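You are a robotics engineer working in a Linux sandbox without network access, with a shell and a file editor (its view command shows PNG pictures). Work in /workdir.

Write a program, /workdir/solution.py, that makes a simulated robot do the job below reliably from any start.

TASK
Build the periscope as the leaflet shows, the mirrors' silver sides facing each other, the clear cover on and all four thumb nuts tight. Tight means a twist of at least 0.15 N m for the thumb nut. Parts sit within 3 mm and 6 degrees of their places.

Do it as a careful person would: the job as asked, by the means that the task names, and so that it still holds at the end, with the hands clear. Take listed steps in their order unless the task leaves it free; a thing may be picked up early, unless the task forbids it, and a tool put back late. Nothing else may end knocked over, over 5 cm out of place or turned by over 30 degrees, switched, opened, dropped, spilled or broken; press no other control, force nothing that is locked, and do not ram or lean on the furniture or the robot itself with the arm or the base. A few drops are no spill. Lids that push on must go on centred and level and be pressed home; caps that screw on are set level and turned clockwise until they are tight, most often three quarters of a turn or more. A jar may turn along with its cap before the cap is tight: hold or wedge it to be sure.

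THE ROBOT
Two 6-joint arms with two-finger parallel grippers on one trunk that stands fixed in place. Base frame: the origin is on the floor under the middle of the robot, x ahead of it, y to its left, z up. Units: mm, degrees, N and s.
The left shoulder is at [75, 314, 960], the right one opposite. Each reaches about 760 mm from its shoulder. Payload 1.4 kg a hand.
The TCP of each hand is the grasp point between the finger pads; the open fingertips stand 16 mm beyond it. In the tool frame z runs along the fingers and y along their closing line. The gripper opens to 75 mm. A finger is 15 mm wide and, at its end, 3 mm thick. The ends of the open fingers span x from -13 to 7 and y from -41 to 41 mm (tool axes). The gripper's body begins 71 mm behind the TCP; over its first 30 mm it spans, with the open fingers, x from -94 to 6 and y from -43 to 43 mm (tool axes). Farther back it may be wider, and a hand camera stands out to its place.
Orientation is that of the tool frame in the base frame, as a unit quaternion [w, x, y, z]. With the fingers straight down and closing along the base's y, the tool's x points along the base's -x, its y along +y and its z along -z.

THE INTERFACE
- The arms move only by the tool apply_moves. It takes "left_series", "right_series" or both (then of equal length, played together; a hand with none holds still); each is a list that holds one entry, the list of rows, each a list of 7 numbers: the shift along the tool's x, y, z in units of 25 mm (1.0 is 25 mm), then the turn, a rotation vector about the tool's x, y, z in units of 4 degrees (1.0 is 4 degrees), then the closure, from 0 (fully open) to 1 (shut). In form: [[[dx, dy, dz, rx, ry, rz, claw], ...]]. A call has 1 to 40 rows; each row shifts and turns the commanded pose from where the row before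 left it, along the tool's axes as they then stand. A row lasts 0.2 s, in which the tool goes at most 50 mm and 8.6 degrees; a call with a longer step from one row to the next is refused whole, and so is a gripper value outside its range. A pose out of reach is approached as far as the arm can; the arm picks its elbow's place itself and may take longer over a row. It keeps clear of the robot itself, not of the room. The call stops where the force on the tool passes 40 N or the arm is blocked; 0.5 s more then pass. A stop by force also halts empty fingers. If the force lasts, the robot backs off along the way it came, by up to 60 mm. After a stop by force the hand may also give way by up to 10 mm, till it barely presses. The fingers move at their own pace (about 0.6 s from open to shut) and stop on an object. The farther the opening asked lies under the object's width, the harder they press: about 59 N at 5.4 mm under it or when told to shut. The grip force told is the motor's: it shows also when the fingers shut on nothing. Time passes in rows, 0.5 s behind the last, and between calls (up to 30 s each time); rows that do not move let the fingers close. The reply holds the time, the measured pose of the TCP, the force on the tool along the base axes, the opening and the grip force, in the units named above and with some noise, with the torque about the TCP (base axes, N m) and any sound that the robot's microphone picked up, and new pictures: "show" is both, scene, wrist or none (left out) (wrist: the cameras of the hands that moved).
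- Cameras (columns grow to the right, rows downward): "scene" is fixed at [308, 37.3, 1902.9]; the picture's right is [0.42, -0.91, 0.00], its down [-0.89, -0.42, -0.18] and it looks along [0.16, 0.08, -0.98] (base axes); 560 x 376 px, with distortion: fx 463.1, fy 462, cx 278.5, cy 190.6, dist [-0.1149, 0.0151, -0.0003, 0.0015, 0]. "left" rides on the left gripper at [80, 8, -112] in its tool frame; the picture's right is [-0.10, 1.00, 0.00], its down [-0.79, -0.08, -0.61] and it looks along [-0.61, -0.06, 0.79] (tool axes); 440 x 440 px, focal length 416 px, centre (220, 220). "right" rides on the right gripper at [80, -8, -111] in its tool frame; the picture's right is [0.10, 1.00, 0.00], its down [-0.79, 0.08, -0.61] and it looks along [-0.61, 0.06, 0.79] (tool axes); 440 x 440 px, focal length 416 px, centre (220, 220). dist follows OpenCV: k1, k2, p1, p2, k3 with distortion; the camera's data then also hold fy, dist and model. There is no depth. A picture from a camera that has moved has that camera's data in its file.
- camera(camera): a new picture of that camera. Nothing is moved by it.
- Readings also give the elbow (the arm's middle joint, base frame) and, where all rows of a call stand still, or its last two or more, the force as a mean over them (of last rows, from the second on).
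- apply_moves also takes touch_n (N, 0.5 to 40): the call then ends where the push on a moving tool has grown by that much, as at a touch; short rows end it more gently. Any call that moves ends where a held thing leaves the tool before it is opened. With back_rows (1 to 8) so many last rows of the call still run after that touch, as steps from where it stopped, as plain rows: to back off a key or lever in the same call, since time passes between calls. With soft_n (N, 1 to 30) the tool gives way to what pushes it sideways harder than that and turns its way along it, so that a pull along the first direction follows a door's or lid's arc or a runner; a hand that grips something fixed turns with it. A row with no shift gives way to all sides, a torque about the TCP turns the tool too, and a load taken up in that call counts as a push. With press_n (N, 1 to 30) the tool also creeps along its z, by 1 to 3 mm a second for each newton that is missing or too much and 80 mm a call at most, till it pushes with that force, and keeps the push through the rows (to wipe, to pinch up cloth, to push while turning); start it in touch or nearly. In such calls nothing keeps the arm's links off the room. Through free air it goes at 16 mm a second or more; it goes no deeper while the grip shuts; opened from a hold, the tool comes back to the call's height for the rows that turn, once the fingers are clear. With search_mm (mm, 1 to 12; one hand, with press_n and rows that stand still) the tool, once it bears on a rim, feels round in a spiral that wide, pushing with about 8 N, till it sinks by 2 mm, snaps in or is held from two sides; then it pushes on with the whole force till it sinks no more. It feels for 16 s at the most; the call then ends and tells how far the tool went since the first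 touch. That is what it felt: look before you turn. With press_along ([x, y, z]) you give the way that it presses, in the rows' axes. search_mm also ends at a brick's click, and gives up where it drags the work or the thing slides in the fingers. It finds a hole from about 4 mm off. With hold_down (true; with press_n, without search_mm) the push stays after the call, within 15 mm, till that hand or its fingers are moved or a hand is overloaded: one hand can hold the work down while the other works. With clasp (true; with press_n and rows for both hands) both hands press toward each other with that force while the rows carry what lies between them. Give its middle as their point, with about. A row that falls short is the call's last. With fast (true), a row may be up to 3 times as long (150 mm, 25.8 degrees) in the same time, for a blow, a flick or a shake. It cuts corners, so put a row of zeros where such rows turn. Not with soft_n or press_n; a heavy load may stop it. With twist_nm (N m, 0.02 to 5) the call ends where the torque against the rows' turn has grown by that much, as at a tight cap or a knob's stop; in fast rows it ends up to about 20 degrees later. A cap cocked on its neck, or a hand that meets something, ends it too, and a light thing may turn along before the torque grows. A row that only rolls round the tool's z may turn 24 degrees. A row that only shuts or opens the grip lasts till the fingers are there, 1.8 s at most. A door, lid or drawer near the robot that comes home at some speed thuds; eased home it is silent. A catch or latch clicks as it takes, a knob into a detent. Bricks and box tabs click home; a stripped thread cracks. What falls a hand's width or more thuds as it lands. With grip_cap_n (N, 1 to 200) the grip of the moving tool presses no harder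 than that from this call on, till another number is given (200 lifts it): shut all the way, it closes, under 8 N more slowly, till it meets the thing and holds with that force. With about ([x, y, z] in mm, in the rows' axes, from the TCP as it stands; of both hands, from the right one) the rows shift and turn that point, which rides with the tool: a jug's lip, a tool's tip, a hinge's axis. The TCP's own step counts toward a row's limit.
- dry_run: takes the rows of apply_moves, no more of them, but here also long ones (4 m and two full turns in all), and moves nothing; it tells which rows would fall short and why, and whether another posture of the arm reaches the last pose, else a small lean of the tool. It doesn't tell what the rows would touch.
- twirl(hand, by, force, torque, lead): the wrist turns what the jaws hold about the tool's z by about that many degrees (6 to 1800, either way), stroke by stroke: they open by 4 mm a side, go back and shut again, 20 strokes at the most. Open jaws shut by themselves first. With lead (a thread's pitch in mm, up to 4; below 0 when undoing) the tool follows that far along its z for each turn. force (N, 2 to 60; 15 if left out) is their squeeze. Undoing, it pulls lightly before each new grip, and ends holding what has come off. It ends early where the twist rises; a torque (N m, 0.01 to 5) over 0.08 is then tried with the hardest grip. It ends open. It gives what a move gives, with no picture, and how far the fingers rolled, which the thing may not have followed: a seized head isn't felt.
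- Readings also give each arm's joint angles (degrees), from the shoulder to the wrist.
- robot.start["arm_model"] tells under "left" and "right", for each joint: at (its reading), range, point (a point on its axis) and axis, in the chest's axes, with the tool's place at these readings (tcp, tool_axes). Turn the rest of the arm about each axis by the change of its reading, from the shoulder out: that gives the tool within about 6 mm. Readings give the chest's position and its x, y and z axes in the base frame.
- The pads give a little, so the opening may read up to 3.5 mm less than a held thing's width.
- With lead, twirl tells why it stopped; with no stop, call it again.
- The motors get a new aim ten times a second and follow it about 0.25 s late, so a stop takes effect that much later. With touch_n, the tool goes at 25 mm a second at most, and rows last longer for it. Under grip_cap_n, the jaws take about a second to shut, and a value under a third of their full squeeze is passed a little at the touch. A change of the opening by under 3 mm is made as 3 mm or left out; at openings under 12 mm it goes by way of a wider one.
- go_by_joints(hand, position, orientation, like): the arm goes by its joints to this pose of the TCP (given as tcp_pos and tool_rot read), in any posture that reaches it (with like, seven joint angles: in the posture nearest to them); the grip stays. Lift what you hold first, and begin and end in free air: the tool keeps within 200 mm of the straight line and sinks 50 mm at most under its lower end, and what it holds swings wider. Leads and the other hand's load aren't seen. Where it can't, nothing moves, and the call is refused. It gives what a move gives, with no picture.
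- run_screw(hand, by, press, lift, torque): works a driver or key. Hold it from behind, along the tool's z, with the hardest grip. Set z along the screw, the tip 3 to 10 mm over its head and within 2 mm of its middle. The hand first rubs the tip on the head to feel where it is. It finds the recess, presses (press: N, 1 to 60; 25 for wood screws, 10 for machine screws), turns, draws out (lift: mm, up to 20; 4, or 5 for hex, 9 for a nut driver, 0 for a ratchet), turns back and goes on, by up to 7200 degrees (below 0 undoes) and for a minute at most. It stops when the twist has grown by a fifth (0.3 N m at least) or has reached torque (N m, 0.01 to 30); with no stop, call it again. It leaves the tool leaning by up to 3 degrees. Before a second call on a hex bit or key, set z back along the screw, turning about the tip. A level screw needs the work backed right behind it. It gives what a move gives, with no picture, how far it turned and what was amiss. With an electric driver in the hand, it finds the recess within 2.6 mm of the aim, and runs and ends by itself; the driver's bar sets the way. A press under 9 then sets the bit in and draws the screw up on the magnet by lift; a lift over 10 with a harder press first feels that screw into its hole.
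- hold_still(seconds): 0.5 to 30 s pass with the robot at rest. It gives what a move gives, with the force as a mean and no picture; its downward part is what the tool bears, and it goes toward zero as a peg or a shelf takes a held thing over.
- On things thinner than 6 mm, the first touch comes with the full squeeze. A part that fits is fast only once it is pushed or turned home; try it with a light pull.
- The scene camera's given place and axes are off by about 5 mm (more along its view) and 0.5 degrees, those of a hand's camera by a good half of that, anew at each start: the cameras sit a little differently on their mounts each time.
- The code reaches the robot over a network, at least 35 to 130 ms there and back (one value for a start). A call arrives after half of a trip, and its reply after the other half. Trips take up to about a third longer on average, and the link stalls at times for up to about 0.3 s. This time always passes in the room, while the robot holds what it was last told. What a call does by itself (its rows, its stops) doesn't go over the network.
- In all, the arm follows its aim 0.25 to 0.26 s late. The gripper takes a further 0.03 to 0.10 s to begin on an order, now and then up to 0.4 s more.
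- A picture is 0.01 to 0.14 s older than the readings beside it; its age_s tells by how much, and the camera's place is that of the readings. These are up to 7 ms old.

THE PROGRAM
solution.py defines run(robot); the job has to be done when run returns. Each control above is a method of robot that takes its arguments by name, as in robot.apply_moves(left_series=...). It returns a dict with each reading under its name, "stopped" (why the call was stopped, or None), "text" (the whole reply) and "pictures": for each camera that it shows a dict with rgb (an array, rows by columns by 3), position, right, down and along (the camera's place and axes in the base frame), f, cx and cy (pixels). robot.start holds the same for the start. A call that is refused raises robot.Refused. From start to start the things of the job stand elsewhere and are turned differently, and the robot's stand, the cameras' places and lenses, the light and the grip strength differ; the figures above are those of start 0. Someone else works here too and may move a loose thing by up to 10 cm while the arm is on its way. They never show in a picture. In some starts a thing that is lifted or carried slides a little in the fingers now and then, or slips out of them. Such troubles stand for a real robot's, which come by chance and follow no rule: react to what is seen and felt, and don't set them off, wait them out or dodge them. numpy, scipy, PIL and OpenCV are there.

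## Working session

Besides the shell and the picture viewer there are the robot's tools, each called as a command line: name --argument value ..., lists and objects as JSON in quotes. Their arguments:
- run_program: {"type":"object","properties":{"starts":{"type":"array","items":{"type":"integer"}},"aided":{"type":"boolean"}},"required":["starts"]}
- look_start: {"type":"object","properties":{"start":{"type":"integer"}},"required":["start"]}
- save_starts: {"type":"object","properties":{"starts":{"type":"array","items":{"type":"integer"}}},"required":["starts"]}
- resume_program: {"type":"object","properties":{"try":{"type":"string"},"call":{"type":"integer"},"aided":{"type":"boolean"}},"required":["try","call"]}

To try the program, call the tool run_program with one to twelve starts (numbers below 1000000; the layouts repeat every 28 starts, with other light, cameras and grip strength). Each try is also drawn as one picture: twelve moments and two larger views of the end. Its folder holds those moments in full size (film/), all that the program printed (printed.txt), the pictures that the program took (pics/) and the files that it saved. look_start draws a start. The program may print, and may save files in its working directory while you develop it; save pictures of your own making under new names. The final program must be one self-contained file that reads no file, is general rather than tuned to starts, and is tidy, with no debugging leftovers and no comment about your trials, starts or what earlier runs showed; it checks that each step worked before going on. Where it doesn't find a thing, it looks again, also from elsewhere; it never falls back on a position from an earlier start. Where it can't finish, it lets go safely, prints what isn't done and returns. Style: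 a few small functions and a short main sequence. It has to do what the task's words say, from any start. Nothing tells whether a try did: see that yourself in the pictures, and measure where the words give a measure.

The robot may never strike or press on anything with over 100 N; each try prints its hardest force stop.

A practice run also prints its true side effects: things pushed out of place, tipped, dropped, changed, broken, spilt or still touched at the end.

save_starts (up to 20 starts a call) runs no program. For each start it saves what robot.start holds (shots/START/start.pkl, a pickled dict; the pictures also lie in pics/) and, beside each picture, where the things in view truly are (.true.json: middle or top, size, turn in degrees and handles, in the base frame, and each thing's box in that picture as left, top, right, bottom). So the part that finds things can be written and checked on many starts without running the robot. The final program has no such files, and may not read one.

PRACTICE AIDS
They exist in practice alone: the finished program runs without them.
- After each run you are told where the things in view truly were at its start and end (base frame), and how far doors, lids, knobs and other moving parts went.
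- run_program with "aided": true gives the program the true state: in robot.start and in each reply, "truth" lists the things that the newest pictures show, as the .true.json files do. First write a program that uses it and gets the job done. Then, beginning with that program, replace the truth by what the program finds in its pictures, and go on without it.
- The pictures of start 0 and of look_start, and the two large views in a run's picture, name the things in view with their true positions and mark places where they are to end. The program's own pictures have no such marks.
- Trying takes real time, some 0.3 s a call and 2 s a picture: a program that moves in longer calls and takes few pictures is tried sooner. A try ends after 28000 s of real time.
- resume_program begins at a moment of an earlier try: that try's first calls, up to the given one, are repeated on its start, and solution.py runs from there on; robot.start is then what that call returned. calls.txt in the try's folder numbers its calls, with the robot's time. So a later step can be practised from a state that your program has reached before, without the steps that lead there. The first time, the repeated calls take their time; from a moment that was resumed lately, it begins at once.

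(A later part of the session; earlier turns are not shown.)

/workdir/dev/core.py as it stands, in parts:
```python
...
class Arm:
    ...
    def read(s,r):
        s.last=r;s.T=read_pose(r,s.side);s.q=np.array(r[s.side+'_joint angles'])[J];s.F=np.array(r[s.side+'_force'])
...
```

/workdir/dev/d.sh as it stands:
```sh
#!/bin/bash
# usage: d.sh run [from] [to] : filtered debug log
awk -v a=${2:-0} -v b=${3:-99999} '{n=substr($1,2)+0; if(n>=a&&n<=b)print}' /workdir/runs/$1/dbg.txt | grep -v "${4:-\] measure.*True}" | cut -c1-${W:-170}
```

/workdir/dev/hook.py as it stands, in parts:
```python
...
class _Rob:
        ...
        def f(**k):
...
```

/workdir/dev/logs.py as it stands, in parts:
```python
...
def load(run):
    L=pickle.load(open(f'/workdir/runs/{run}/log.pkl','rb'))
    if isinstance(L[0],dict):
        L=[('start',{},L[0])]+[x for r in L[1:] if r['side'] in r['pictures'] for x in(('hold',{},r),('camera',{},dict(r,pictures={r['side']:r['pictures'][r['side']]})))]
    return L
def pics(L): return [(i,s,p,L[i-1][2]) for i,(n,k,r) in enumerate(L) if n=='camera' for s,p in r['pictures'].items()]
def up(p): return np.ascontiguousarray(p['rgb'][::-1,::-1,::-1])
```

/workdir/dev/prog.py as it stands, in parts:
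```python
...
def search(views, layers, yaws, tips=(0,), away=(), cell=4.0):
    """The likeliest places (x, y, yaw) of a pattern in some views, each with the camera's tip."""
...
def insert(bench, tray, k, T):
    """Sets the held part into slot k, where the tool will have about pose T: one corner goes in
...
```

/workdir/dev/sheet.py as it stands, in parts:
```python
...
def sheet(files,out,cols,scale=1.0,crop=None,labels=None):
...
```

```bash
cd /workdir; W=220 dev/d.sh 017_start2 1040 1175 "   estimate\|corner\|stroke" | tail -70
```

```text
[1046] measure r board True [83, 128] [ 395.74   13.03 -254.49] d [0.67 0.35 0.06] local [ 0.16  0.16  0.82  0.11 -0.07 -0.01]
[1046] nut height [-119.07   48.98   68.44] 0.972972972972973 [ 380.43 -114.76] [ 395.74   13.03 -254.49]
[1064] measure r board True [75, 131] [ 395.92   12.5  -254.68] d [ 0.18 -0.54 -0.19] local [ 0.11  0.07  0.99  0.08 -0.06 -0.01]
[1064] nut height [-119.1    48.97   66.89] 0.972972972972973 [ 380.17 -115.33] [ 395.92   12.5  -254.68]
[1065] DONE thumb nut 3
[1065] TIME 1318.6 1595.1 real 2915 cpu 45
[1080] measure r cover's board True [179, 181] [ 508.84 -253.08   -0.57] d [0.07 0.02 0.  ] local [-0.07 -0.39 -1.83 -0.11  0.08  0.  ]
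[1080] measure r cover's board True [118, 121] [ 508.87 -253.11   -0.58] d [ 0.03 -0.03 -0.02] local [ 0.05 -1.33 -0.74 -0.25  0.06 -0.17]
[1080] measure r cover's board True [85, 86] [ 508.84 -253.07   -0.58] d [-0.03  0.04  0.  ] local [-1.64  0.49 -0.15  0.01  0.2   0.2 ]
[1080] measure r cover's board True [104, 104] [ 508.85 -253.05   -0.58] d [0.02 0.02 0.  ] local [-1.32 -0.22 -0.85 -0.11  0.24  0.15]
[1080] measure r cover's board True [75, 76] [ 508.77 -253.09   -0.58] d [-0.08 -0.04  0.  ] local [-0.56 -2.32 -0.65 -0.31  0.11 -0.15]
[1080] spots [(array([ 631., -406.,  750.]), 2), (array([ 661., -413.,  750.]), 2), (array([ 662., -451.,  750.]), 7), (array([ 675., -376.,  750.]), 2), (array([ 369., -164.,  750.]), 1), (array([ 617., -559.,  750.]), 
[1083] measure r cover's board False [42, 46] [ 508.77 -253.09   -0.58] d [0. 0. 0.] local 
[1086] measure r cover's board False [42, 43] [ 508.77 -253.09   -0.58] d [0. 0. 0.] local 
[1089] measure r cover's board False [23, 41] [ 508.77 -253.09   -0.58] d [0. 0. 0.] local 
[1092] measure r cover's board True [74, 74] [ 508.48 -253.11   -0.6 ] d [-0.3  -0.02 -0.02] local [-2.03 -0.43 -1.42 -0.22  0.18  0.23]
[1107] measure r cover's board True [184, 187] [ 508.53 -253.11   -0.59] d [0.05 0.   0.  ] local [-0.03 -0.72 -1.33 -0.14  0.03 -0.01]
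[1107] measure r cover's board True [108, 123] [ 508.53 -253.13   -0.61] d [ 0.01 -0.02 -0.01] local [-0.22 -1.09 -0.69 -0.22  0.1  -0.14]
[1107] measure r cover's board True [84, 85] [ 508.52 -253.09   -0.6 ] d [-0.01  0.03  0.  ] local [-1.34  0.55 -0.02  0.04  0.18  0.15]
[1107] measure r cover's board True [102, 102] [ 508.54 -253.08   -0.6 ] d [0.02 0.02 0.  ] local [-1.25 -0.06 -0.79 -0.06  0.24  0.12]
[1107] measure r cover's board True [73, 73] [ 508.52 -253.09   -0.6 ] d [-0.02 -0.01  0.  ] local [-0.46 -1.09 -0.49 -0.14  0.1  -0.08]
[1134] spots [(array([148.,  -4., 750.]), 3), (array([ 270., -372.,  750.]), 5), (array([ 367., -222.,  750.]), 2), (array([ 628., -404.,  750.]), 4), (array([ 653., -482.,  750.]), 2), (array([ 658., -409.,  750.]), 2),
[1135]   ! apply_moves {} None ["right hand out of reach, approached as far as the arm can: row 16 (row 16: the arm would meet the robot's body; short by 9.0 mm and 3.0 degrees)"]
[1136]   ! apply_moves {} None ["right hand out of reach, approached as far as the arm can: row 1 (row 1: the arm would meet the robot's body; short by 18.0 mm and 6.0 degrees)"]
[1138] measure r cover's board False [0, 0] [ 508.52 -253.09   -0.6 ] d [0. 0. 0.] local 
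[1141] measure r cover's board False [30, 30] [ 508.52 -253.09   -0.6 ] d [0. 0. 0.] local 
[1144] measure r cover's board True [86, 87] [ 508.49 -253.09   -0.61] d [-0.03 -0.   -0.  ] local [-0.06  0.16  0.21  0.1  -0.01 -0.07]
[1147] measure r cover's board False [42, 53] [ 508.49 -253.09   -0.61] d [0. 0. 0.] local 
[1150] measure r cover's board False [15, 32] [ 508.49 -253.09   -0.61] d [0. 0. 0.] local 
[1153] measure r cover's board False [54, 55] [ 508.49 -253.09   -0.61] d [0. 0. 0.] local 
[1156] measure r cover's board False [22, 40] [ 508.49 -253.09   -0.61] d [0. 0. 0.] local 
[1159] measure r cover's board True [62, 65] [ 508.33 -253.09   -0.61] d [-0.16  0.   -0.01] local [-1.41 -0.08 -0.76 -0.13  0.13  0.16]
[1162] measure r cover's board False [0, 0] [ 508.33 -253.09   -0.61] d [0. 0. 0.] local 
[1163]   ! apply_moves {} None ["right hand out of reach, approached as far as the arm can: row 28 (row 28: the arm would meet the robot's body; short by 18.0 mm and 4.0 degrees)", 'heard: thud, thud, thud, thud']
[1164]   ! apply_moves {} None ["right hand out of reach, approached as far as the arm can: row 1 (row 1: the arm would meet the robot's body; short by 21.0 mm and 4.0 degrees)"]
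[1166] measure r cover's board False [0, 0] [ 508.33 -253.09   -0.61] d [0. 0. 0.] local 
[1167]   ! apply_moves {} None ["right hand out of reach, approached as far as the arm can: row 1 (row 1: the arm would meet the robot's body; short by 16.0 mm and 4.0 degrees)"]
[1168]   ! apply_moves {} None ["right hand out of reach, approached as far as the arm can: row 1 (row 1: the arm would meet the robot's body; short by 22.0 mm and 5.0 degrees)"]
[1170] measure r cover's board False [0, 0] [ 508.33 -253.09   -0.61] d [0. 0. 0.] local 
[1170] find_nut None
[1171]   ! apply_moves {} None ["right hand out of reach, approached as far as the arm can: row 21 (row 21: the arm would meet the robot's body; short by 22.0 mm and 6.0 degrees)"]
[1172]   ! apply_moves {} None ["right hand out of reach, approached as far as the arm can: row 1 (row 1: the arm would meet the robot's body; short by 23.0 mm and 6.0 degrees)"]
[1174] measure r cover's board False [0, 0] [ 508.33 -253.09   -0.61] d [0. 0. 0.] local 
[1175]   ! apply_moves {} None ["right hand out of reach, approached as far as the arm can: row 1 (row 1: the arm would meet the robot's body; short by 22.0 mm and 1.0 degrees)"]
```

```bash
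cd /workdir; cat dev/sheet.py dev/logs.py dev/replay.py dev/lay.py; sed -n 325,372p runs/017_start0/calls2.txt | cut -c1-230; ls runs/017_start0/pics | tail -30
```

```text
import cv2, numpy as np, sys
def sheet(files,out,cols,scale=1.0,crop=None,labels=None):
    ims=[]
    for i,f in enumerate(files):
        im=cv2.imread(f) if isinstance(f,str) else f
        if crop: im=im[crop[1]:crop[3],crop[0]:crop[2]]
        im=cv2.resize(im,None,fx=scale,fy=scale,interpolation=cv2.INTER_CUBIC if scale>1 else cv2.INTER_AREA)
        if labels: cv2.putText(im,str(labels[i]),(4,16),0,0.55,(0,255,255),2)
        ims.append(im)
    h=max(i.shape[0] for i in ims); w=max(i.shape[1] for i in ims)
    rows=(len(ims)+cols-1)//cols
    S=np.zeros((rows*h,cols*w,3),np.uint8)
    for i,im in enumerate(ims):
        S[i//cols*h:i//cols*h+im.shape[0],i%cols*w:i%cols*w+im.shape[1]]=im
    cv2.imwrite(out,S)
import pickle,sys,numpy as np,cv2
sys.path.insert(0,'/workdir/dev')
def load(run):
    L=pickle.load(open(f'/workdir/runs/{run}/log.pkl','rb'))
    if isinstance(L[0],dict):
        L=[('start',{},L[0])]+[x for r in L[1:] if r['side'] in r['pictures'] for x in(('hold',{},r),('camera',{},dict(r,pictures={r['side']:r['pictures'][r['side']]})))]
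    return L
def pics(L): return [(i,s,p,L[i-1][2]) for i,(n,k,r) in enumerate(L) if n=='camera' for s,p in r['pictures'].items()]
def up(p): return np.ascontiguousarray(p['rgb'][::-1,::-1,::-1])
import sys;sys.path.insert(0,'/workdir/dev')
from logs import *
import prog as P, lay, os
from prog import *
np.set_printoptions(precision=2,suppress=True,linewidth=200)
class R: pass
def views(run,upto=18):
    """calibrate on the first pictures, return bench and all views"""
    L=load(run);r=R();r.start=L[0][2];b=Bench(r);V={};ok={}
    for i,side,p,rep in pics(L):
        arm=getattr(b,side);arm.take(rep);v=View(arm,p)
        if not ok.get(side):
            arm.balance=arm.balance*v.balance();ok[side]=b.find_mount(v);v=View(arm,p)
        if i<=upto:
            b.measure(v,b.board)
            if side=='left': b.measure(v,b.rack)
        V[i]=v
        if i==26: print(run,'mat',b.find_mat([w for w in V.values() if w.arm is b.right]),b.mat.place,[t['centre'][:2]+[t['yaw']+90] for t in lay.get(lay.layout(int(run.split('start')[1])),'cover board')])
    return b,V
def overlay(view,edges,T,txt='',s=1):
    im=np.uint8(np.where(np.isnan(view.clear),view.rgb*.8+[25,0,25],view.rgb))[:,:,::-1]
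    im=cv2.resize(im,None,fx=s,fy=s,interpolation=cv2.INTER_CUBIC)
    if edges is not None and len(edges.rows):
        at,n=edges.drawn(view,T);f,g,iv=edges.seek(view.clear,at,n,2)
        for p,q,ok,i in zip(at,f,g,iv):
            if i: cv2.circle(im,tuple(np.round((p+.5)*s-.5).astype(int)),1,(0,255,0) if ok and norm(p-q)<1.3 else (255,0,0),-1)
    im=im[::-1,::-1].copy();cv2.putText(im,txt,(4,16),0,.5,(0,255,255),1);return im
class Still(View):
    camera=None
    def __init__(s,t):
        s.i,s.side,rgb,s.bent,s.opening,s.f,s.centre,s.camera,s.mount,m=t
        s.rgb=rgb.astype(np.float32);s.clear=s.rgb.copy();s.clear[m]=np.nan
def stills():
    D=pickle.load(open('/workdir/dev/d007.pkl','rb'))
    return {s:[Still(t) for t in D[s][0]] for s in D}
import json,glob,numpy as np
def layout(s):
    things={}
    for f in glob.glob(f'/workdir/shots/{s}/pics/*.true.json'):
        for t in json.load(open(f))['things']:
            things[(t['name'],tuple(t['centre']))]=t
    return list(things.values())
def get(L,n): return [t for t in L if n in t['name']]
if __name__=='__main__':
  for s in range(28):
    L=layout(s)
    g=lambda n:' '.join('(%d,%d|%d%s)'%(*t['centre'][:2],t['yaw'],' t%d'%t['tilt'] if t['tilt'] else '') for t in get(L,n))
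    print(s,'R',g('rack'),'B',g('grooved'),'cb',g('cover board'),'C',g('periscope cover'),'N',g('nut'))
348_left.json
348_left.png
363_left.json
363_left.png
368_left.json
368_left.png
371_left.json
371_left.png
394_left.json
394_left.png
398_left.json
398_left.png
401_left.json
401_left.png
420_left.json
420_left.png
424_left.json
424_left.png
443_left.json
443_left.png
446_left.json
446_left.png
463_left.json
463_left.png
466_left.json
466_left.png
482_left.json
482_left.png
485_left.json
485_left.png
```

```bash
cd /workdir; awk '$1>=325 && $1<=372' runs/017_start0/calls2.txt | cut -c1-200; cat > dev/s.py <<'E'
import sys,glob;sys.path.insert(0,'/workdir/dev')
from sheet import sheet
run,a,b=sys.argv[1],int(sys.argv[2]),int(sys.argv[3]);pat=sys.argv[4] if len(sys.argv)>4 else ''
fs=[f for f in sorted(glob.glob(f'/workdir/runs/{run}/o*{pat}*.jpg')) if a<=int(f.split('/')[-1][1:5])<=b]
print(len(fs));sheet(fs,'/workdir/v/a.png',int(sys.argv[5]) if len(sys.argv)>5 else 4,float(sys.argv[6]) if len(sys.argv)>6 else 1)
E
python dev/s.py 017_start0 325 372
```

```text
325 448.4 apply_moves l {} [432.5, 377.9, 913.0] F [-1.4, 0.0, -1.2] M [-0.05, -0.03, -0.03] op 75.0 0.1  
326 452.2 apply_moves l {} [401.0, 438.4, 916.0] F [2.9, 2.3, 0.6] M [-0.04, 0.02, -0.04] op 75.0 0.1  
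329 455.2 apply_moves l {} [400.6, 440.6, 843.1] F [-0.1, -0.2, 1.2] M [0.04, 0.03, 0.01] op 75.0 0.1  
332 457.8 apply_moves l {} [400.1, 439.8, 828.8] F [0.1, 0.5, 0.5] M [-0.04, 0.02, 0.0] op 30.2 0.1  
333 458.8 apply_moves l {} [400.7, 440.5, 813.6] F [-0.1, 0.6, 0.8] M [-0.03, 0.05, -0.01] op 30.2 0.0  
334 459.8 apply_moves l {} [400.7, 439.8, 799.0] F [-3.2, -1.3, 0.3] M [-0.01, 0.01, 0.03] op 30.2 0.0  
335 460.6 apply_moves l {} [400.3, 440.9, 799.3] F [-1.7, -1.4, 0.1] M [0.0, -0.05, 0.0] op 30.2 0.0  
336 461.8 apply_moves l {'grip_cap_n': 200} [400.5, 440.8, 799.4] F [-1.0, -0.8, -0.1] M [-0.02, 0.03, 0.02] op 7.2 59.1  
337 462.7 apply_moves l {} [403.6, 439.6, 800.2] F [-4.6, -1.8, -0.3] M [-0.01, 0.06, 0.07] op 7.2 58.5  
338 463.9 apply_moves l {} [413.4, 435.9, 799.8] F [-6.7, -0.5, 0.6] M [0.01, 0.09, -0.32] op 7.2 58.5  
339 465.3 apply_moves l {} [419.3, 435.1, 800.3] F [-11.0, -0.1, -0.9] M [0.0, 0.23, -0.39] op 7.2 58.9  
340 466.9 apply_moves l {} [426.9, 433.9, 800.3] F [-13.3, 1.8, 3.2] M [-0.02, 0.48, -0.74] op 7.2 59.0  
341 468.7 apply_moves l {} [438.5, 430.5, 800.7] F [-22.3, -1.7, 1.2] M [0.03, 0.77, -1.35] op 7.7 59.0  
342 470.3 apply_moves l {} [424.6, 430.5, 803.4] F [-1.5, 0.3, -1.7] M [-0.2, 0.07, -0.4] op 7.2 58.5 stopped in row 4 (left hand): the arm was blocked; the commanded pose is now the measured one ['st
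343 474.4 apply_moves l {} [427.2, 428.3, 810.1] F [2.8, 0.5, 3.7] M [0.19, 0.16, -0.03] op 7.2 59.5 stopped in row 18 (left hand): the arm was blocked; the commanded pose is now the measured one ['st
344 478.8 apply_moves l {} [591.2, 438.6, 828.8] F [0.5, 0.0, 0.8] M [0.03, 0.04, -0.03] op 7.2 58.8  
345 481.4 apply_moves l {} [529.6, 433.2, 808.3] F [-2.1, -1.2, 4.2] M [0.15, -0.11, 0.0] op 7.2 59.2  
346 483.0 apply_moves l {} [506.9, 434.8, 807.1] F [4.9, 1.0, 8.2] M [0.31, -0.18, -0.04] op 7.2 58.9  
347 484.6 apply_moves l {} [520.6, 438.0, 809.2] F [-4.1, -1.3, -0.5] M [-0.05, 0.04, -0.04] op 7.2 59.2  
348 485.8 apply_moves l {'grip_cap_n': 200} [521.1, 439.0, 809.8] F [-2.6, -1.3, 0.7] M [0.02, 0.07, 0.02] op 30.2 0.1  
349 487.6 apply_moves l {} [527.6, 443.5, 925.4] F [1.0, 0.0, -2.5] M [0.05, -0.01, 0.01] op 30.2 0.0  
350 490.8 apply_moves l {} [441.9, 377.4, 937.5] F [0.7, 1.1, -1.4] M [-0.04, -0.02, 0.02] op 75.0 0.1  
351 491.6 apply_moves l {} [434.9, 377.1, 941.3] F [-4.4, -1.2, -1.9] M [-0.01, -0.04, 0.06] op 75.0 0.2  
354 499.1 apply_moves l {} [416.9, 430.9, 916.4] F [-2.9, -2.9, -0.3] M [0.01, -0.04, -0.07] op 75.0 0.0  
357 502.2 apply_moves l {} [417.5, 432.3, 841.9] F [-1.1, -0.4, 1.6] M [0.0, 0.01, 0.0] op 75.0 0.2  
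360 504.9 apply_moves l {} [417.2, 432.4, 829.2] F [0.6, -0.6, 1.0] M [-0.06, -0.01, -0.03] op 29.9 0.1  
361 505.8 apply_moves l {} [416.9, 431.4, 814.3] F [-0.1, -1.0, 1.0] M [-0.03, 0.04, -0.02] op 29.9 0.1  
362 506.6 apply_moves l {} [416.5, 432.2, 812.7] F [1.2, 0.7, 0.6] M [0.01, 0.03, 0.0] op 29.9 0.1  
363 507.4 apply_moves l {} [416.0, 432.0, 812.4] F [0.7, -0.3, 1.7] M [0.02, 0.01, 0.03] op 29.9 0.0  
364 508.1 apply_moves l {} [416.5, 431.4, 812.4] F [-0.7, 0.1, 1.3] M [0.02, 0.05, 0.01] op 29.9 0.1  
365 509.1 apply_moves l {} [415.1, 430.7, 800.2] F [-0.6, -0.6, 1.6] M [-0.02, 0.04, 0.02] op 29.9 0.1  
366 509.9 apply_moves l {} [414.9, 431.1, 798.9] F [-3.7, -1.8, 1.0] M [-0.01, 0.04, 0.01] op 29.9 0.1  
367 510.7 apply_moves l {} [416.2, 431.5, 799.5] F [2.4, 1.4, -0.5] M [0.02, 0.03, -0.01] op 29.9 0.0  
368 511.9 apply_moves l {'grip_cap_n': 200} [416.9, 431.9, 799.9] F [-0.2, 1.0, -0.4] M [-0.01, -0.02, 0.02] op 0.0 44.8  
369 512.6 apply_moves l {} [418.4, 432.5, 800.8] F [-2.2, -1.7, 0.3] M [0.02, -0.02, 0.02] op 0.0 45.1  
370 513.9 apply_moves l {'grip_cap_n': 200} [418.2, 432.2, 800.2] F [-0.5, 0.0, 0.2] M [0.04, -0.04, 0.0] op 30.0 0.0  
371 515.5 apply_moves l {} [420.5, 433.0, 899.0] F [5.7, 2.6, 0.0] M [0.02, 0.02, 0.0] op 30.0 0.1  
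372 517.5 apply_moves l {'grip_cap_n': 200} [419.8, 432.5, 897.8] F [0.4, -0.6, -0.6] M [0.03, 0.0, 0.02] op 43.9 0.1  
5
```

View /workdir/v/a.png

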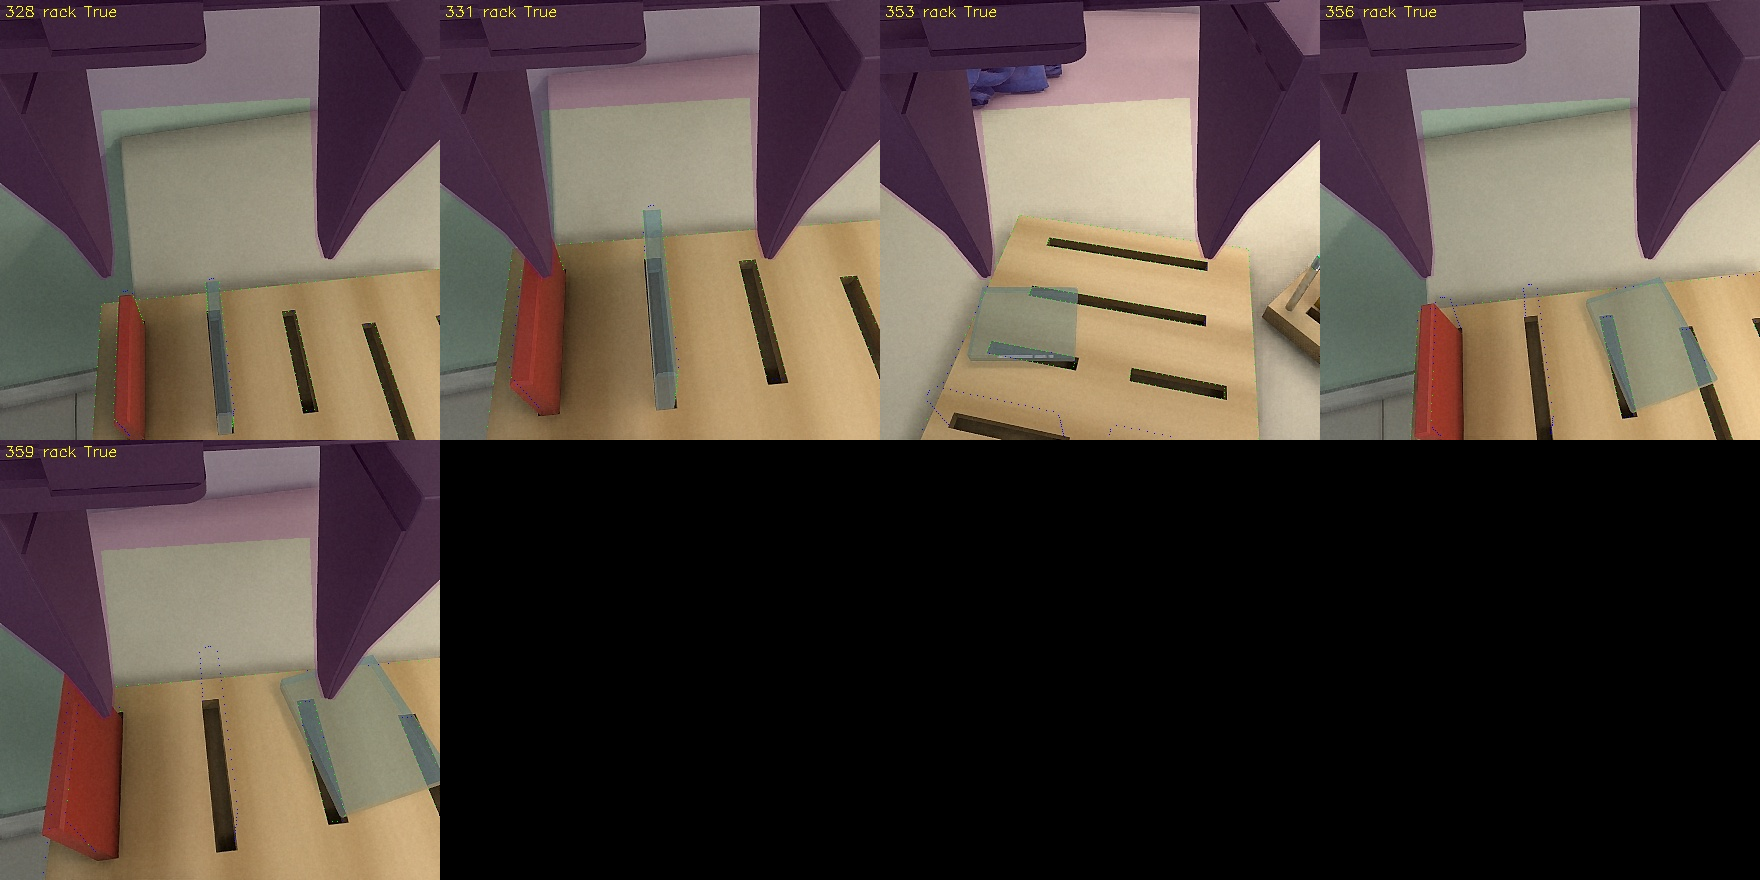

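```bash
cd /workdir; cat > dev/h3.py <<'E'
import sys,re,glob
for run in sys.argv[1:]:
    L=open(f'/workdir/runs/{run}/dbg.txt').read().split('\n')
    C={int(l.split()[0]):l for l in open(f'/workdir/runs/{run}/calls2.txt')}
    for i,l in enumerate(L):
        if '] route' in l and 'None' not in l:
            g=next((m for m in L[i+1:i+12] if '] grasp' in m),None)
            print(run,l[:110])
            if not g: continue
            n=int(g[1:g.index(']')]);o=[]
            for k in range(n+1,n+25):
                if k not in C or 'grip_cap' in C[k]: break
                m=re.search(r'\{\} \[(.*?)\] F \[(.*?)\] M \[(.*?)\]',C[k]);p=eval(m[1]);f=eval(m[2])
                o.append('%.0f,%.0f,%.0f|%.0f'%(*p,(f[0]**2+f[1]**2)**.5)+('!' if 'stopped' in C[k] else ''))
            print('     ',' '.join(o))
            a=next((m for m in L[i+1:] if '] measure' in m and int(m[1:m.index(']')])>k),'');print('      ->',a[:75])
E
python dev/h3.py 017_start{0,2,3,10,21} | cut -c1-260
```

```text
017_start0 [73] route board 9 [561.12 167.31  14.87] [481.12 117.31  44.87]
      500,197,764|7 476,181,764|7 453,167,764|7 426,145,764|4 414,129,764|5 415,130,764|1
      -> [96] measure l board True [453, 511] [480.99 121.47  44.99] d [-0.58  1.19 
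017_start0 [174] route rack 4 [551.39 394.84   0.68] [521.39 394.84  -5.32]
      495,436,797|6 489,438,797|9 484,439,797|7 479,440,797|11 471,440,797|3 472,438,797|3
      -> [196] measure l rack True [359, 442] [523.54 392.28  -5.02] d [ 3.79 -0.29 
017_start0 [235] route rack 7 [523.36 393.16  -4.87] [463.36 393.16  -4.87]
      469,441,799|7 462,442,799|8 438,442,799|10 420,441,799|5 409,441,800|2 401,440,800|5 401,439,800|4 402,440,800|1 402,440,800|2
      -> [261] measure l rack True [354, 445] [449.91 391.24  -5.6 ] d [ 1.55 -1.1  
017_start0 [324] route rack 10 [451.66 392.39  -5.24] [541.66 392.39   0.76]
      404,440,800|5 413,436,800|7 419,435,800|11 427,434,800|13 438,430,801|22 425,430,803|2! 427,428,810|3! 591,439,829|0 530,433,808|2 507,435,807|5 521,438,809|4
      -> [353] measure l rack True [284, 361] [466.64 382.37  -6.04] d [-100.52  -13
017_start0 [353] route rack 8 [466.64 382.37  -6.04] [536.64 392.37  -0.04]
017_start0 [375] route rack 8 [465.9  383.67  -5.79] [535.9  393.67   0.21]
017_start0 [397] route rack 8 [465.86 384.04  -5.73] [535.86 394.04   0.27]
017_start0 [416] route rack 8 [465.81 384.27  -5.68] [535.81 394.27   0.32]
017_start0 [434] route rack 8 [465.76 384.4   -5.65] [535.76 394.4    0.35]
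017_start2 [58] route board 15 [604.16  52.32 -93.05] [ 464.16   82.32 -129.05]
      548,116,764|4 536,127,764|2 525,140,764|6 515,143,765|8 508,157,764|5 491,159,765|6 471,160,765|5 461,160,765|6 460,160,764|3 460,160,765|4 460,160,764|2 459,160,765|4 461,160,764|5
      -> [92] measure l board True [418, 460] [ 470.     80.3  -129.57] d [ 1.97  1.
017_start2 [248] route rack 4 [503.1  342.17   0.63] [473.1  352.17  -5.37]
      444,390,796|5 435,398,796|7 430,401,797|2 428,402,798|5 426,402,798|4 423,403,798|9 423,403,798|8 425,403,799|2
      -> [277] measure l rack True [388, 467] [480.74 349.68  -4.71] d [ 5.06 -4.51 
017_start2 [277] route rack 2 [480.74 349.68  -4.71] [470.74 349.68  -4.71]
      422,402,797|4 422,402,797|4 422,402,797|2 421,402,797|6 421,403,797|7 421,402,796|3 424,401,796|4
      -> [299] measure l rack True [381, 456] [480.6  349.61  -4.82] d [ 4.78 -4.45 
017_start2 [299] route rack 2 [480.6  349.61  -4.82] [470.6  349.61  -4.82]
      423,403,797|5 422,403,797|5 422,402,798|3 421,403,798|6 421,403,798|6 420,403,798|2 423,402,797|1
      -> [323] measure l rack True [387, 460] [479.33 350.2   -4.39] d [ 4.72 -4.49 
017_start2 [872] route board 22 [ 457.74   89.99 -129.81] [ 397.74    9.99 -255.81]
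      445,76,831|4 432,66,831|6 421,57,832|7 411,47,832|7 400,39,833|8 390,30,834|3 389,22,834|7 388,13,835|6 387,14,835|3 389,15,835|4 391,17,836|8 391,17,836|5 391,16,836|5
      -> [901] measure l board True [223, 340] [ 397.75   12.19 -254.05] d [2.31 2.9
017_start3 [61] route board 14 [ 505.61 -122.85  -90.61] [ 375.61  -32.85 -162.61]
      444,-128,770|2 422,-115,770|5 404,-93,769|3 388,-70,769|3 375,-41,769|4 360,-14,768|8 351,12,768|4 351,13,768|3 351,12,769|5
      -> [86] measure r board True [502, 572] [ 377.71  -36.65 -163.19] d [ 1.34 -3.
017_start10 [58] route board 15 [585.17 -53.1    3.9 ] [445.17  46.9   27.9 ]
      514,-11,768|7 491,-8,768|6 466,-5,768|5 442,-1,768|6 419,10,768|6 399,31,767|6 379,50,767|5 370,61,766|5 368,61,766|5 368,62,766|1 367,62,766|1 367,62,766|1 369,61,767|3
      -> [90] measure l board True [478, 534] [449.21  47.92  28.43] d [0.93 3.11 0.
017_start10 [164] route rack 4 [547.75 292.58   0.62] [517.75 292.58   0.62]
      492,337,798|6 486,338,799|8 479,338,799|4 470,336,799|2 468,337,799|6 470,338,798|4
      -> [187] measure l rack True [352, 448] [527.01 291.62   1.77] d [6.16 0.21 0.
017_start10 [226] route rack 7 [525.56 291.71   2.06] [465.56 291.71   2.06]
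      468,338,798|6 461,338,798|2 432,338,798|6 421,339,798|7 414,339,798|5 409,339,798|5 412,338,798|3
      -> [251] measure l rack True [369, 459] [468.42 294.1    3.  ] d [5.69 0.53 1.
017_start10 [293] route rack 7 [468.16 294.52   3.27] [528.16 294.52   3.27]
      415,338,798|4 419,337,798|9 450,336,798|9 455,336,798|5 456,336,798|12 457,336,798|11 486,337,798|2 510,341,799|1 509,340,798|1
      -> [319] measure l rack True [354, 493] [570.06 297.14   3.85] d [-0.09 -1.91 
017_start10 [634] route board 20 [446.11  58.81  27.94] [426.11  -1.19 -86.06]
      435,40,834|7 423,29,834|6 421,22,834|5 419,14,834|7 418,5,835|4 418,-4,835|2 418,-3,835|4 418,-2,835|5 418,-0,835|6 419,3,836|3 419,3,836|0 420,2,835|6
      -> [666] measure l board True [234, 342] [424.11   0.26 -85.78] d [2.92 1.32 1
017_start10 [896] route board 30 [420.99   1.59 -86.23] [420.99   1.59  87.77]
      421,3,836|2 420,3,836|9 419,3,836|9 418,3,835|6 418,3,835|8 418,2,835|10 418,3,834|7 418,1,834|7 417,0,834|7 418,-1,834|6 419,0,833|4 421,-2,833|5 422,-3,833|5 423,-2,833|1 422,-2,833|5 421,-2,833|4
      -> [930] measure l board True [226, 312] [421.05   1.03  74.7 ] d [-2.18 -1.53
017_start10 [930] route board 3 [421.05   1.03  74.7 ] [421.05   1.03  86.7 ]
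      422,4,836|7 421,4,836|4 421,3,836|6
      -> [950] measure l board True [207, 300] [422.26   0.46  85.57] d [-0.45  1.09
017_start10 [1313] route board 9 [ 507.18 -113.82   90.02] [427.18 -43.82  96.02]
      506,-116,835|7 483,-97,834|3 463,-77,834|7 441,-56,835|7 431,-47,834|5 432,-46,834|7
      -> [1335] measure r board True [211, 294] [432.31 -47.35  94.8 ] d [ 2.79 -2.7
017_start10 [1513] route board 2 [426.14 -56.08  92.  ] [426.14 -56.08  98.  ]
      422,-56,834|5 421,-56,834|1 421,-57,834|7
      -> [1535] measure l board True [245, 314] [423.03 -57.66  95.64] d [ 0.33  1.7
017_start10 [1654] route board 2 [414.11 -58.21  86.53] [414.11 -58.21  92.53]
      408,-57,832|7 408,-57,832|4 408,-57,832|3
      -> [1678] measure l board True [229, 321] [409.15 -59.26  89.71] d [ 0.18  0.5
017_start21 [58] route board 17 [553.71 -66.82  83.29] [393.71  43.18 173.29]
      492,-4,766|5 461,-9,765|4 432,-13,764|4 406,-19,764|5 384,-24,764|5 366,-20,764|5 350,-16,763|3 336,-8,763|4 327,0,763|5 325,0,763|6 325,0,763|4 325,0,763|5 325,0,763|4 328,-0,764|5
      -> [93] measure l board True [524, 570] [399.98  42.55 173.72] d [3.   2.95 0.
```

```bash
cd /workdir; cat > dev/p.py <<'E'
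import sys;sys.path.insert(0,'/workdir/dev')
from logs import *
from sheet import sheet
run,a,b=sys.argv[1],int(sys.argv[2]),int(sys.argv[3])
L=load(run);off=int(sys.argv[6]) if len(sys.argv)>6 else 0
P=[(i+off,p) for i,s,p,r in pics(L) if a<=i+off<=b]
print([i for i,_ in P]);sheet([up(p) for _,p in P],'/workdir/v/a.png',int(sys.argv[4]) if len(sys.argv)>4 else 4,float(sys.argv[5]) if len(sys.argv)>5 else 1,labels=[i for i,_ in P])
E
python dev/p.py 017_start2 1066 1093 4 1; python dev/lay.py | sed -n '3p;11p'
```

```text
[1068, 1071, 1074, 1077, 1080, 1083, 1086, 1089, 1092]
2 R (499,338|-90) B (597,52|-93) cb (503,-251|-91) C (503,-215|-1) N (373,-318|112) (446,-348|88) (629,-402|-119 t180) (578,-398|-42 t180)
10 R (547,289|-90) B (582,-55|4) cb (551,-302|-93) C (513,-233|-5) N (458,-384|-60) (520,-394|163) (566,-350|-9) (402,-340|-61 t49)
```

View /workdir/v/a.png

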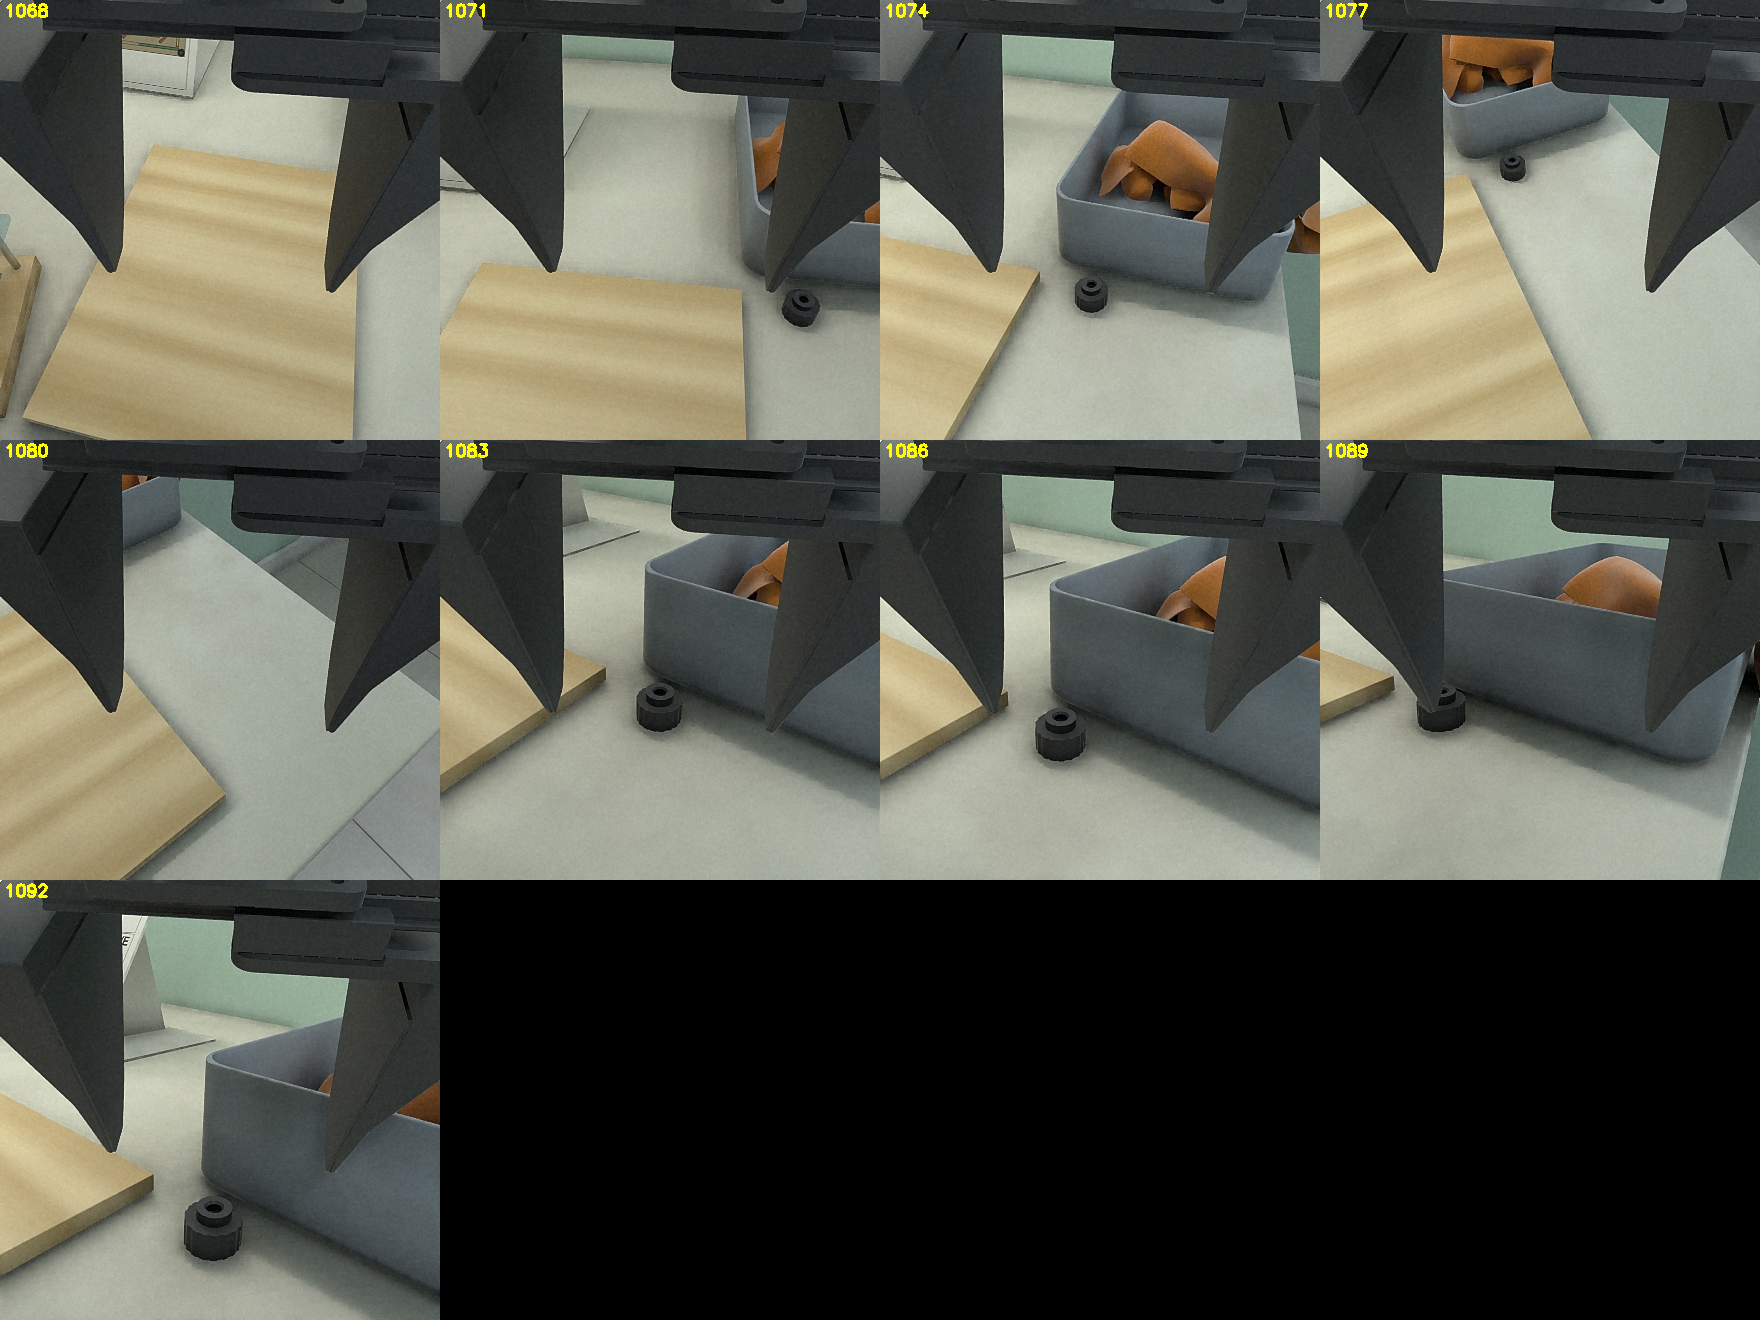

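```bash
cd /workdir; W=330 dev/d.sh 017_start10 950 1320 "   estimate\|corner\|stroke\|measure.*cover's\|measure.*True\|nut height" | head -50;  python dev/p.py 017_start10 951 1000 5 0.8
```

```text
[966] spots [(array([ 703., -517.,  750.]), 2), (array([ 705., -486.,  750.]), 7), (array([ 711., -436.,  750.]), 5), (array([ 403., -348.,  750.]), 1), (array([ 416., -207.,  750.]), 1), (array([ 665., -605.,  750.]), 1), (array([ 704., -564.,  750.]), 1)]
[1017] spots [(array([143.,   1., 750.]), 3), (array([ 149., -450.,  750.]), 2), (array([ 202., -110.,  750.]), 2), (array([ 270., -372.,  750.]), 3), (array([ 312., -397.,  750.]), 7), (array([318.,  76., 750.]), 2), (array([ 404., -340.,  750.]), 7), (array([436., 201., 750.]), 3), (array([492.,  10., 750.]), 4), (array([498.,
[1018]   ! apply_moves {} None ["right hand out of reach, approached as far as the arm can: row 17 (row 17: the arm would meet the robot's body; short by 16.0 mm and 5.0 degrees)"]
[1019]   ! apply_moves {} None ["right hand out of reach, approached as far as the arm can: row 1 (row 1: the arm would meet the robot's body; short by 16.0 mm and 5.0 degrees)"]
[1022]   ! apply_moves {} None ["right hand out of reach, approached as far as the arm can: row 18 (row 18: the arm would meet the robot's body; short by 15.0 mm and 4.0 degrees)"]
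[1023]   ! apply_moves {} None ["right hand out of reach, approached as far as the arm can: row 1 (row 1: the arm would meet the robot's body; short by 23.0 mm and 7.0 degrees)"]
[1026]   ! apply_moves {} None ["right hand out of reach, approached as far as the arm can: row 16 (row 16: the arm would meet the robot's body; short by 12.0 mm and 3.0 degrees)"]
[1027]   ! apply_moves {} None ["right hand out of reach, approached as far as the arm can: row 1 (row 1: the arm would meet the robot's body; short by 10.0 mm and 3.0 degrees)"]
[1040]   ! apply_moves {} stopped in row 12 (right hand): the force on the tool passed its limit at 48 N (the readings are from after the stop); the commanded pose is now the measured one ['stopped in row 12 (right hand): the force on the tool passed its limit at 48 N (the readings are from after the stop); the commanded pose is
[1040] FAILED fit_nut () the right arm was stopped on its way
[1059] spots [(array([ 461., -157.,  750.]), 2), (array([ 654., -604.,  750.]), 2), (array([ 706., -514.,  750.]), 4), (array([ 709., -476.,  750.]), 3), (array([ 717., -427.,  750.]), 4), (array([ 407., -348.,  750.]), 1), (array([ 444., -188.,  750.]), 1), (array([ 448., -232.,  750.]), 1), (array([ 513., -161.,  750.]), 1), (
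[1116] spots [(array([144.,  -2., 750.]), 3), (array([ 149., -447.,  750.]), 2), (array([ 270., -375.,  750.]), 3), (array([ 307., -398.,  750.]), 6), (array([ 329., -411.,  750.]), 2), (array([331., 102., 750.]), 2), (array([ 410., -333.,  750.]), 6), (array([438., 211., 750.]), 2), (array([ 439., -239.,  750.]), 4), (array([48
[1117]   ! apply_moves {} None ["right hand out of reach, approached as far as the arm can: row 17 (row 17: the arm would meet the robot's body; short by 16.0 mm and 5.0 degrees)"]
[1118]   ! apply_moves {} None ["right hand out of reach, approached as far as the arm can: row 1 (row 1: the arm would meet the robot's body; short by 16.0 mm and 5.0 degrees)"]
[1121]   ! apply_moves {} None ["right hand out of reach, approached as far as the arm can: row 18 (row 18: the arm would meet the robot's body; short by 14.0 mm and 4.0 degrees)"]
[1122]   ! apply_moves {} None ["right hand out of reach, approached as far as the arm can: row 1 (row 1: the arm would meet the robot's body; short by 23.0 mm and 7.0 degrees)"]
[1142] find_nut (array([ 406.72, -345.17,  753.81]), array([-0.48, -0.04,  0.88]))
[1142] grip tilt 29 [ 406.72 -345.17  753.81] az -3 lean -8 side 4 room 33.9 clear 2.9 share 1.00 cost 1.01 w 26 -36
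[1146] nut again [-0.13  0.32 -0.31  0.43  0.69  0.27] 0.7012987012987013
[1153] grasp r [ 0.23  0.81 -0.74  0.02 -0.27 -0.22] 24.8
[1155] work place [ 465.78 -406.54  752.  ] -105.00000000000001 11.346307436324935 17.43674176382467
[1158] set down [ 0.4   0.11 -0.22  0.15 -0.36 -0.16] [0.4 1.  2.1]
[1166] find_nut (array([ 467.61, -403.69,  763.38]), array([-0., -0.,  1.]))
[1166] grip tilt 0 [ 467.61 -403.69  763.38] az 40 lean -0 side -0 room 35.5 clear 5.4 share 0.89 cost 0.00 w 26 None
[1170] nut again [ 0.11  0.01 -0.65  0.51 -0.35  0.  ] 0.9733333333333334
[1175] grasp r [-0.17  0.24 -1.39 -0.04  0.5   0.01] 24.8
[1180] measure r board False [3, 230] [421.73  -0.18  85.46] d [0. 0. 0.] local 
[1193] in hand nut [ 0.09 -0.01  0.92 -0.03  0.84 -0.  ]
[1199]   thread 0 [ 0.07 -0.68 -0.68  0.08 -0.12 -0.19] [-0.1  0.8  3.4] [0.08, 0.25, -0.05]
[1271] DONE thumb nut 4
[1271] TIME 1559.7 1954.1 real 3638 cpu 55
[1296]   ! apply_moves {'twist_nm': 0.2} stopped in row 22 (right hand): the torque grew by the amount asked; the commanded pose is now the measured one ['stopped in row 22 (right hand): the torque grew by the amount asked; the commanded pose is now the measured one']
[1302]   ! apply_moves {'twist_nm': 0.2} stopped in row 4 (right hand): the torque grew by the amount asked; the commanded pose is now the measured one ['stopped in row 4 (right hand): the torque grew by the amount asked; the commanded pose is now the measured one']
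[1308]   ! apply_moves {'twist_nm': 0.2} stopped in row 4 (right hand): the torque grew by the amount asked; the commanded pose is now the measured one ['stopped in row 4 (right hand): the torque grew by the amount asked; the commanded pose is now the measured one']
[1313] DONE tightening a thumb nut
[1313] TIME 1559.7 2021.4 real 3790 cpu 56
[1313] route board 9 [ 507.18 -113.82   90.02] [427.18 -43.82  96.02]
[954, 957, 960, 963, 966, 969, 972, 975, 978, 981, 984, 987, 990, 993, 996, 999]
```

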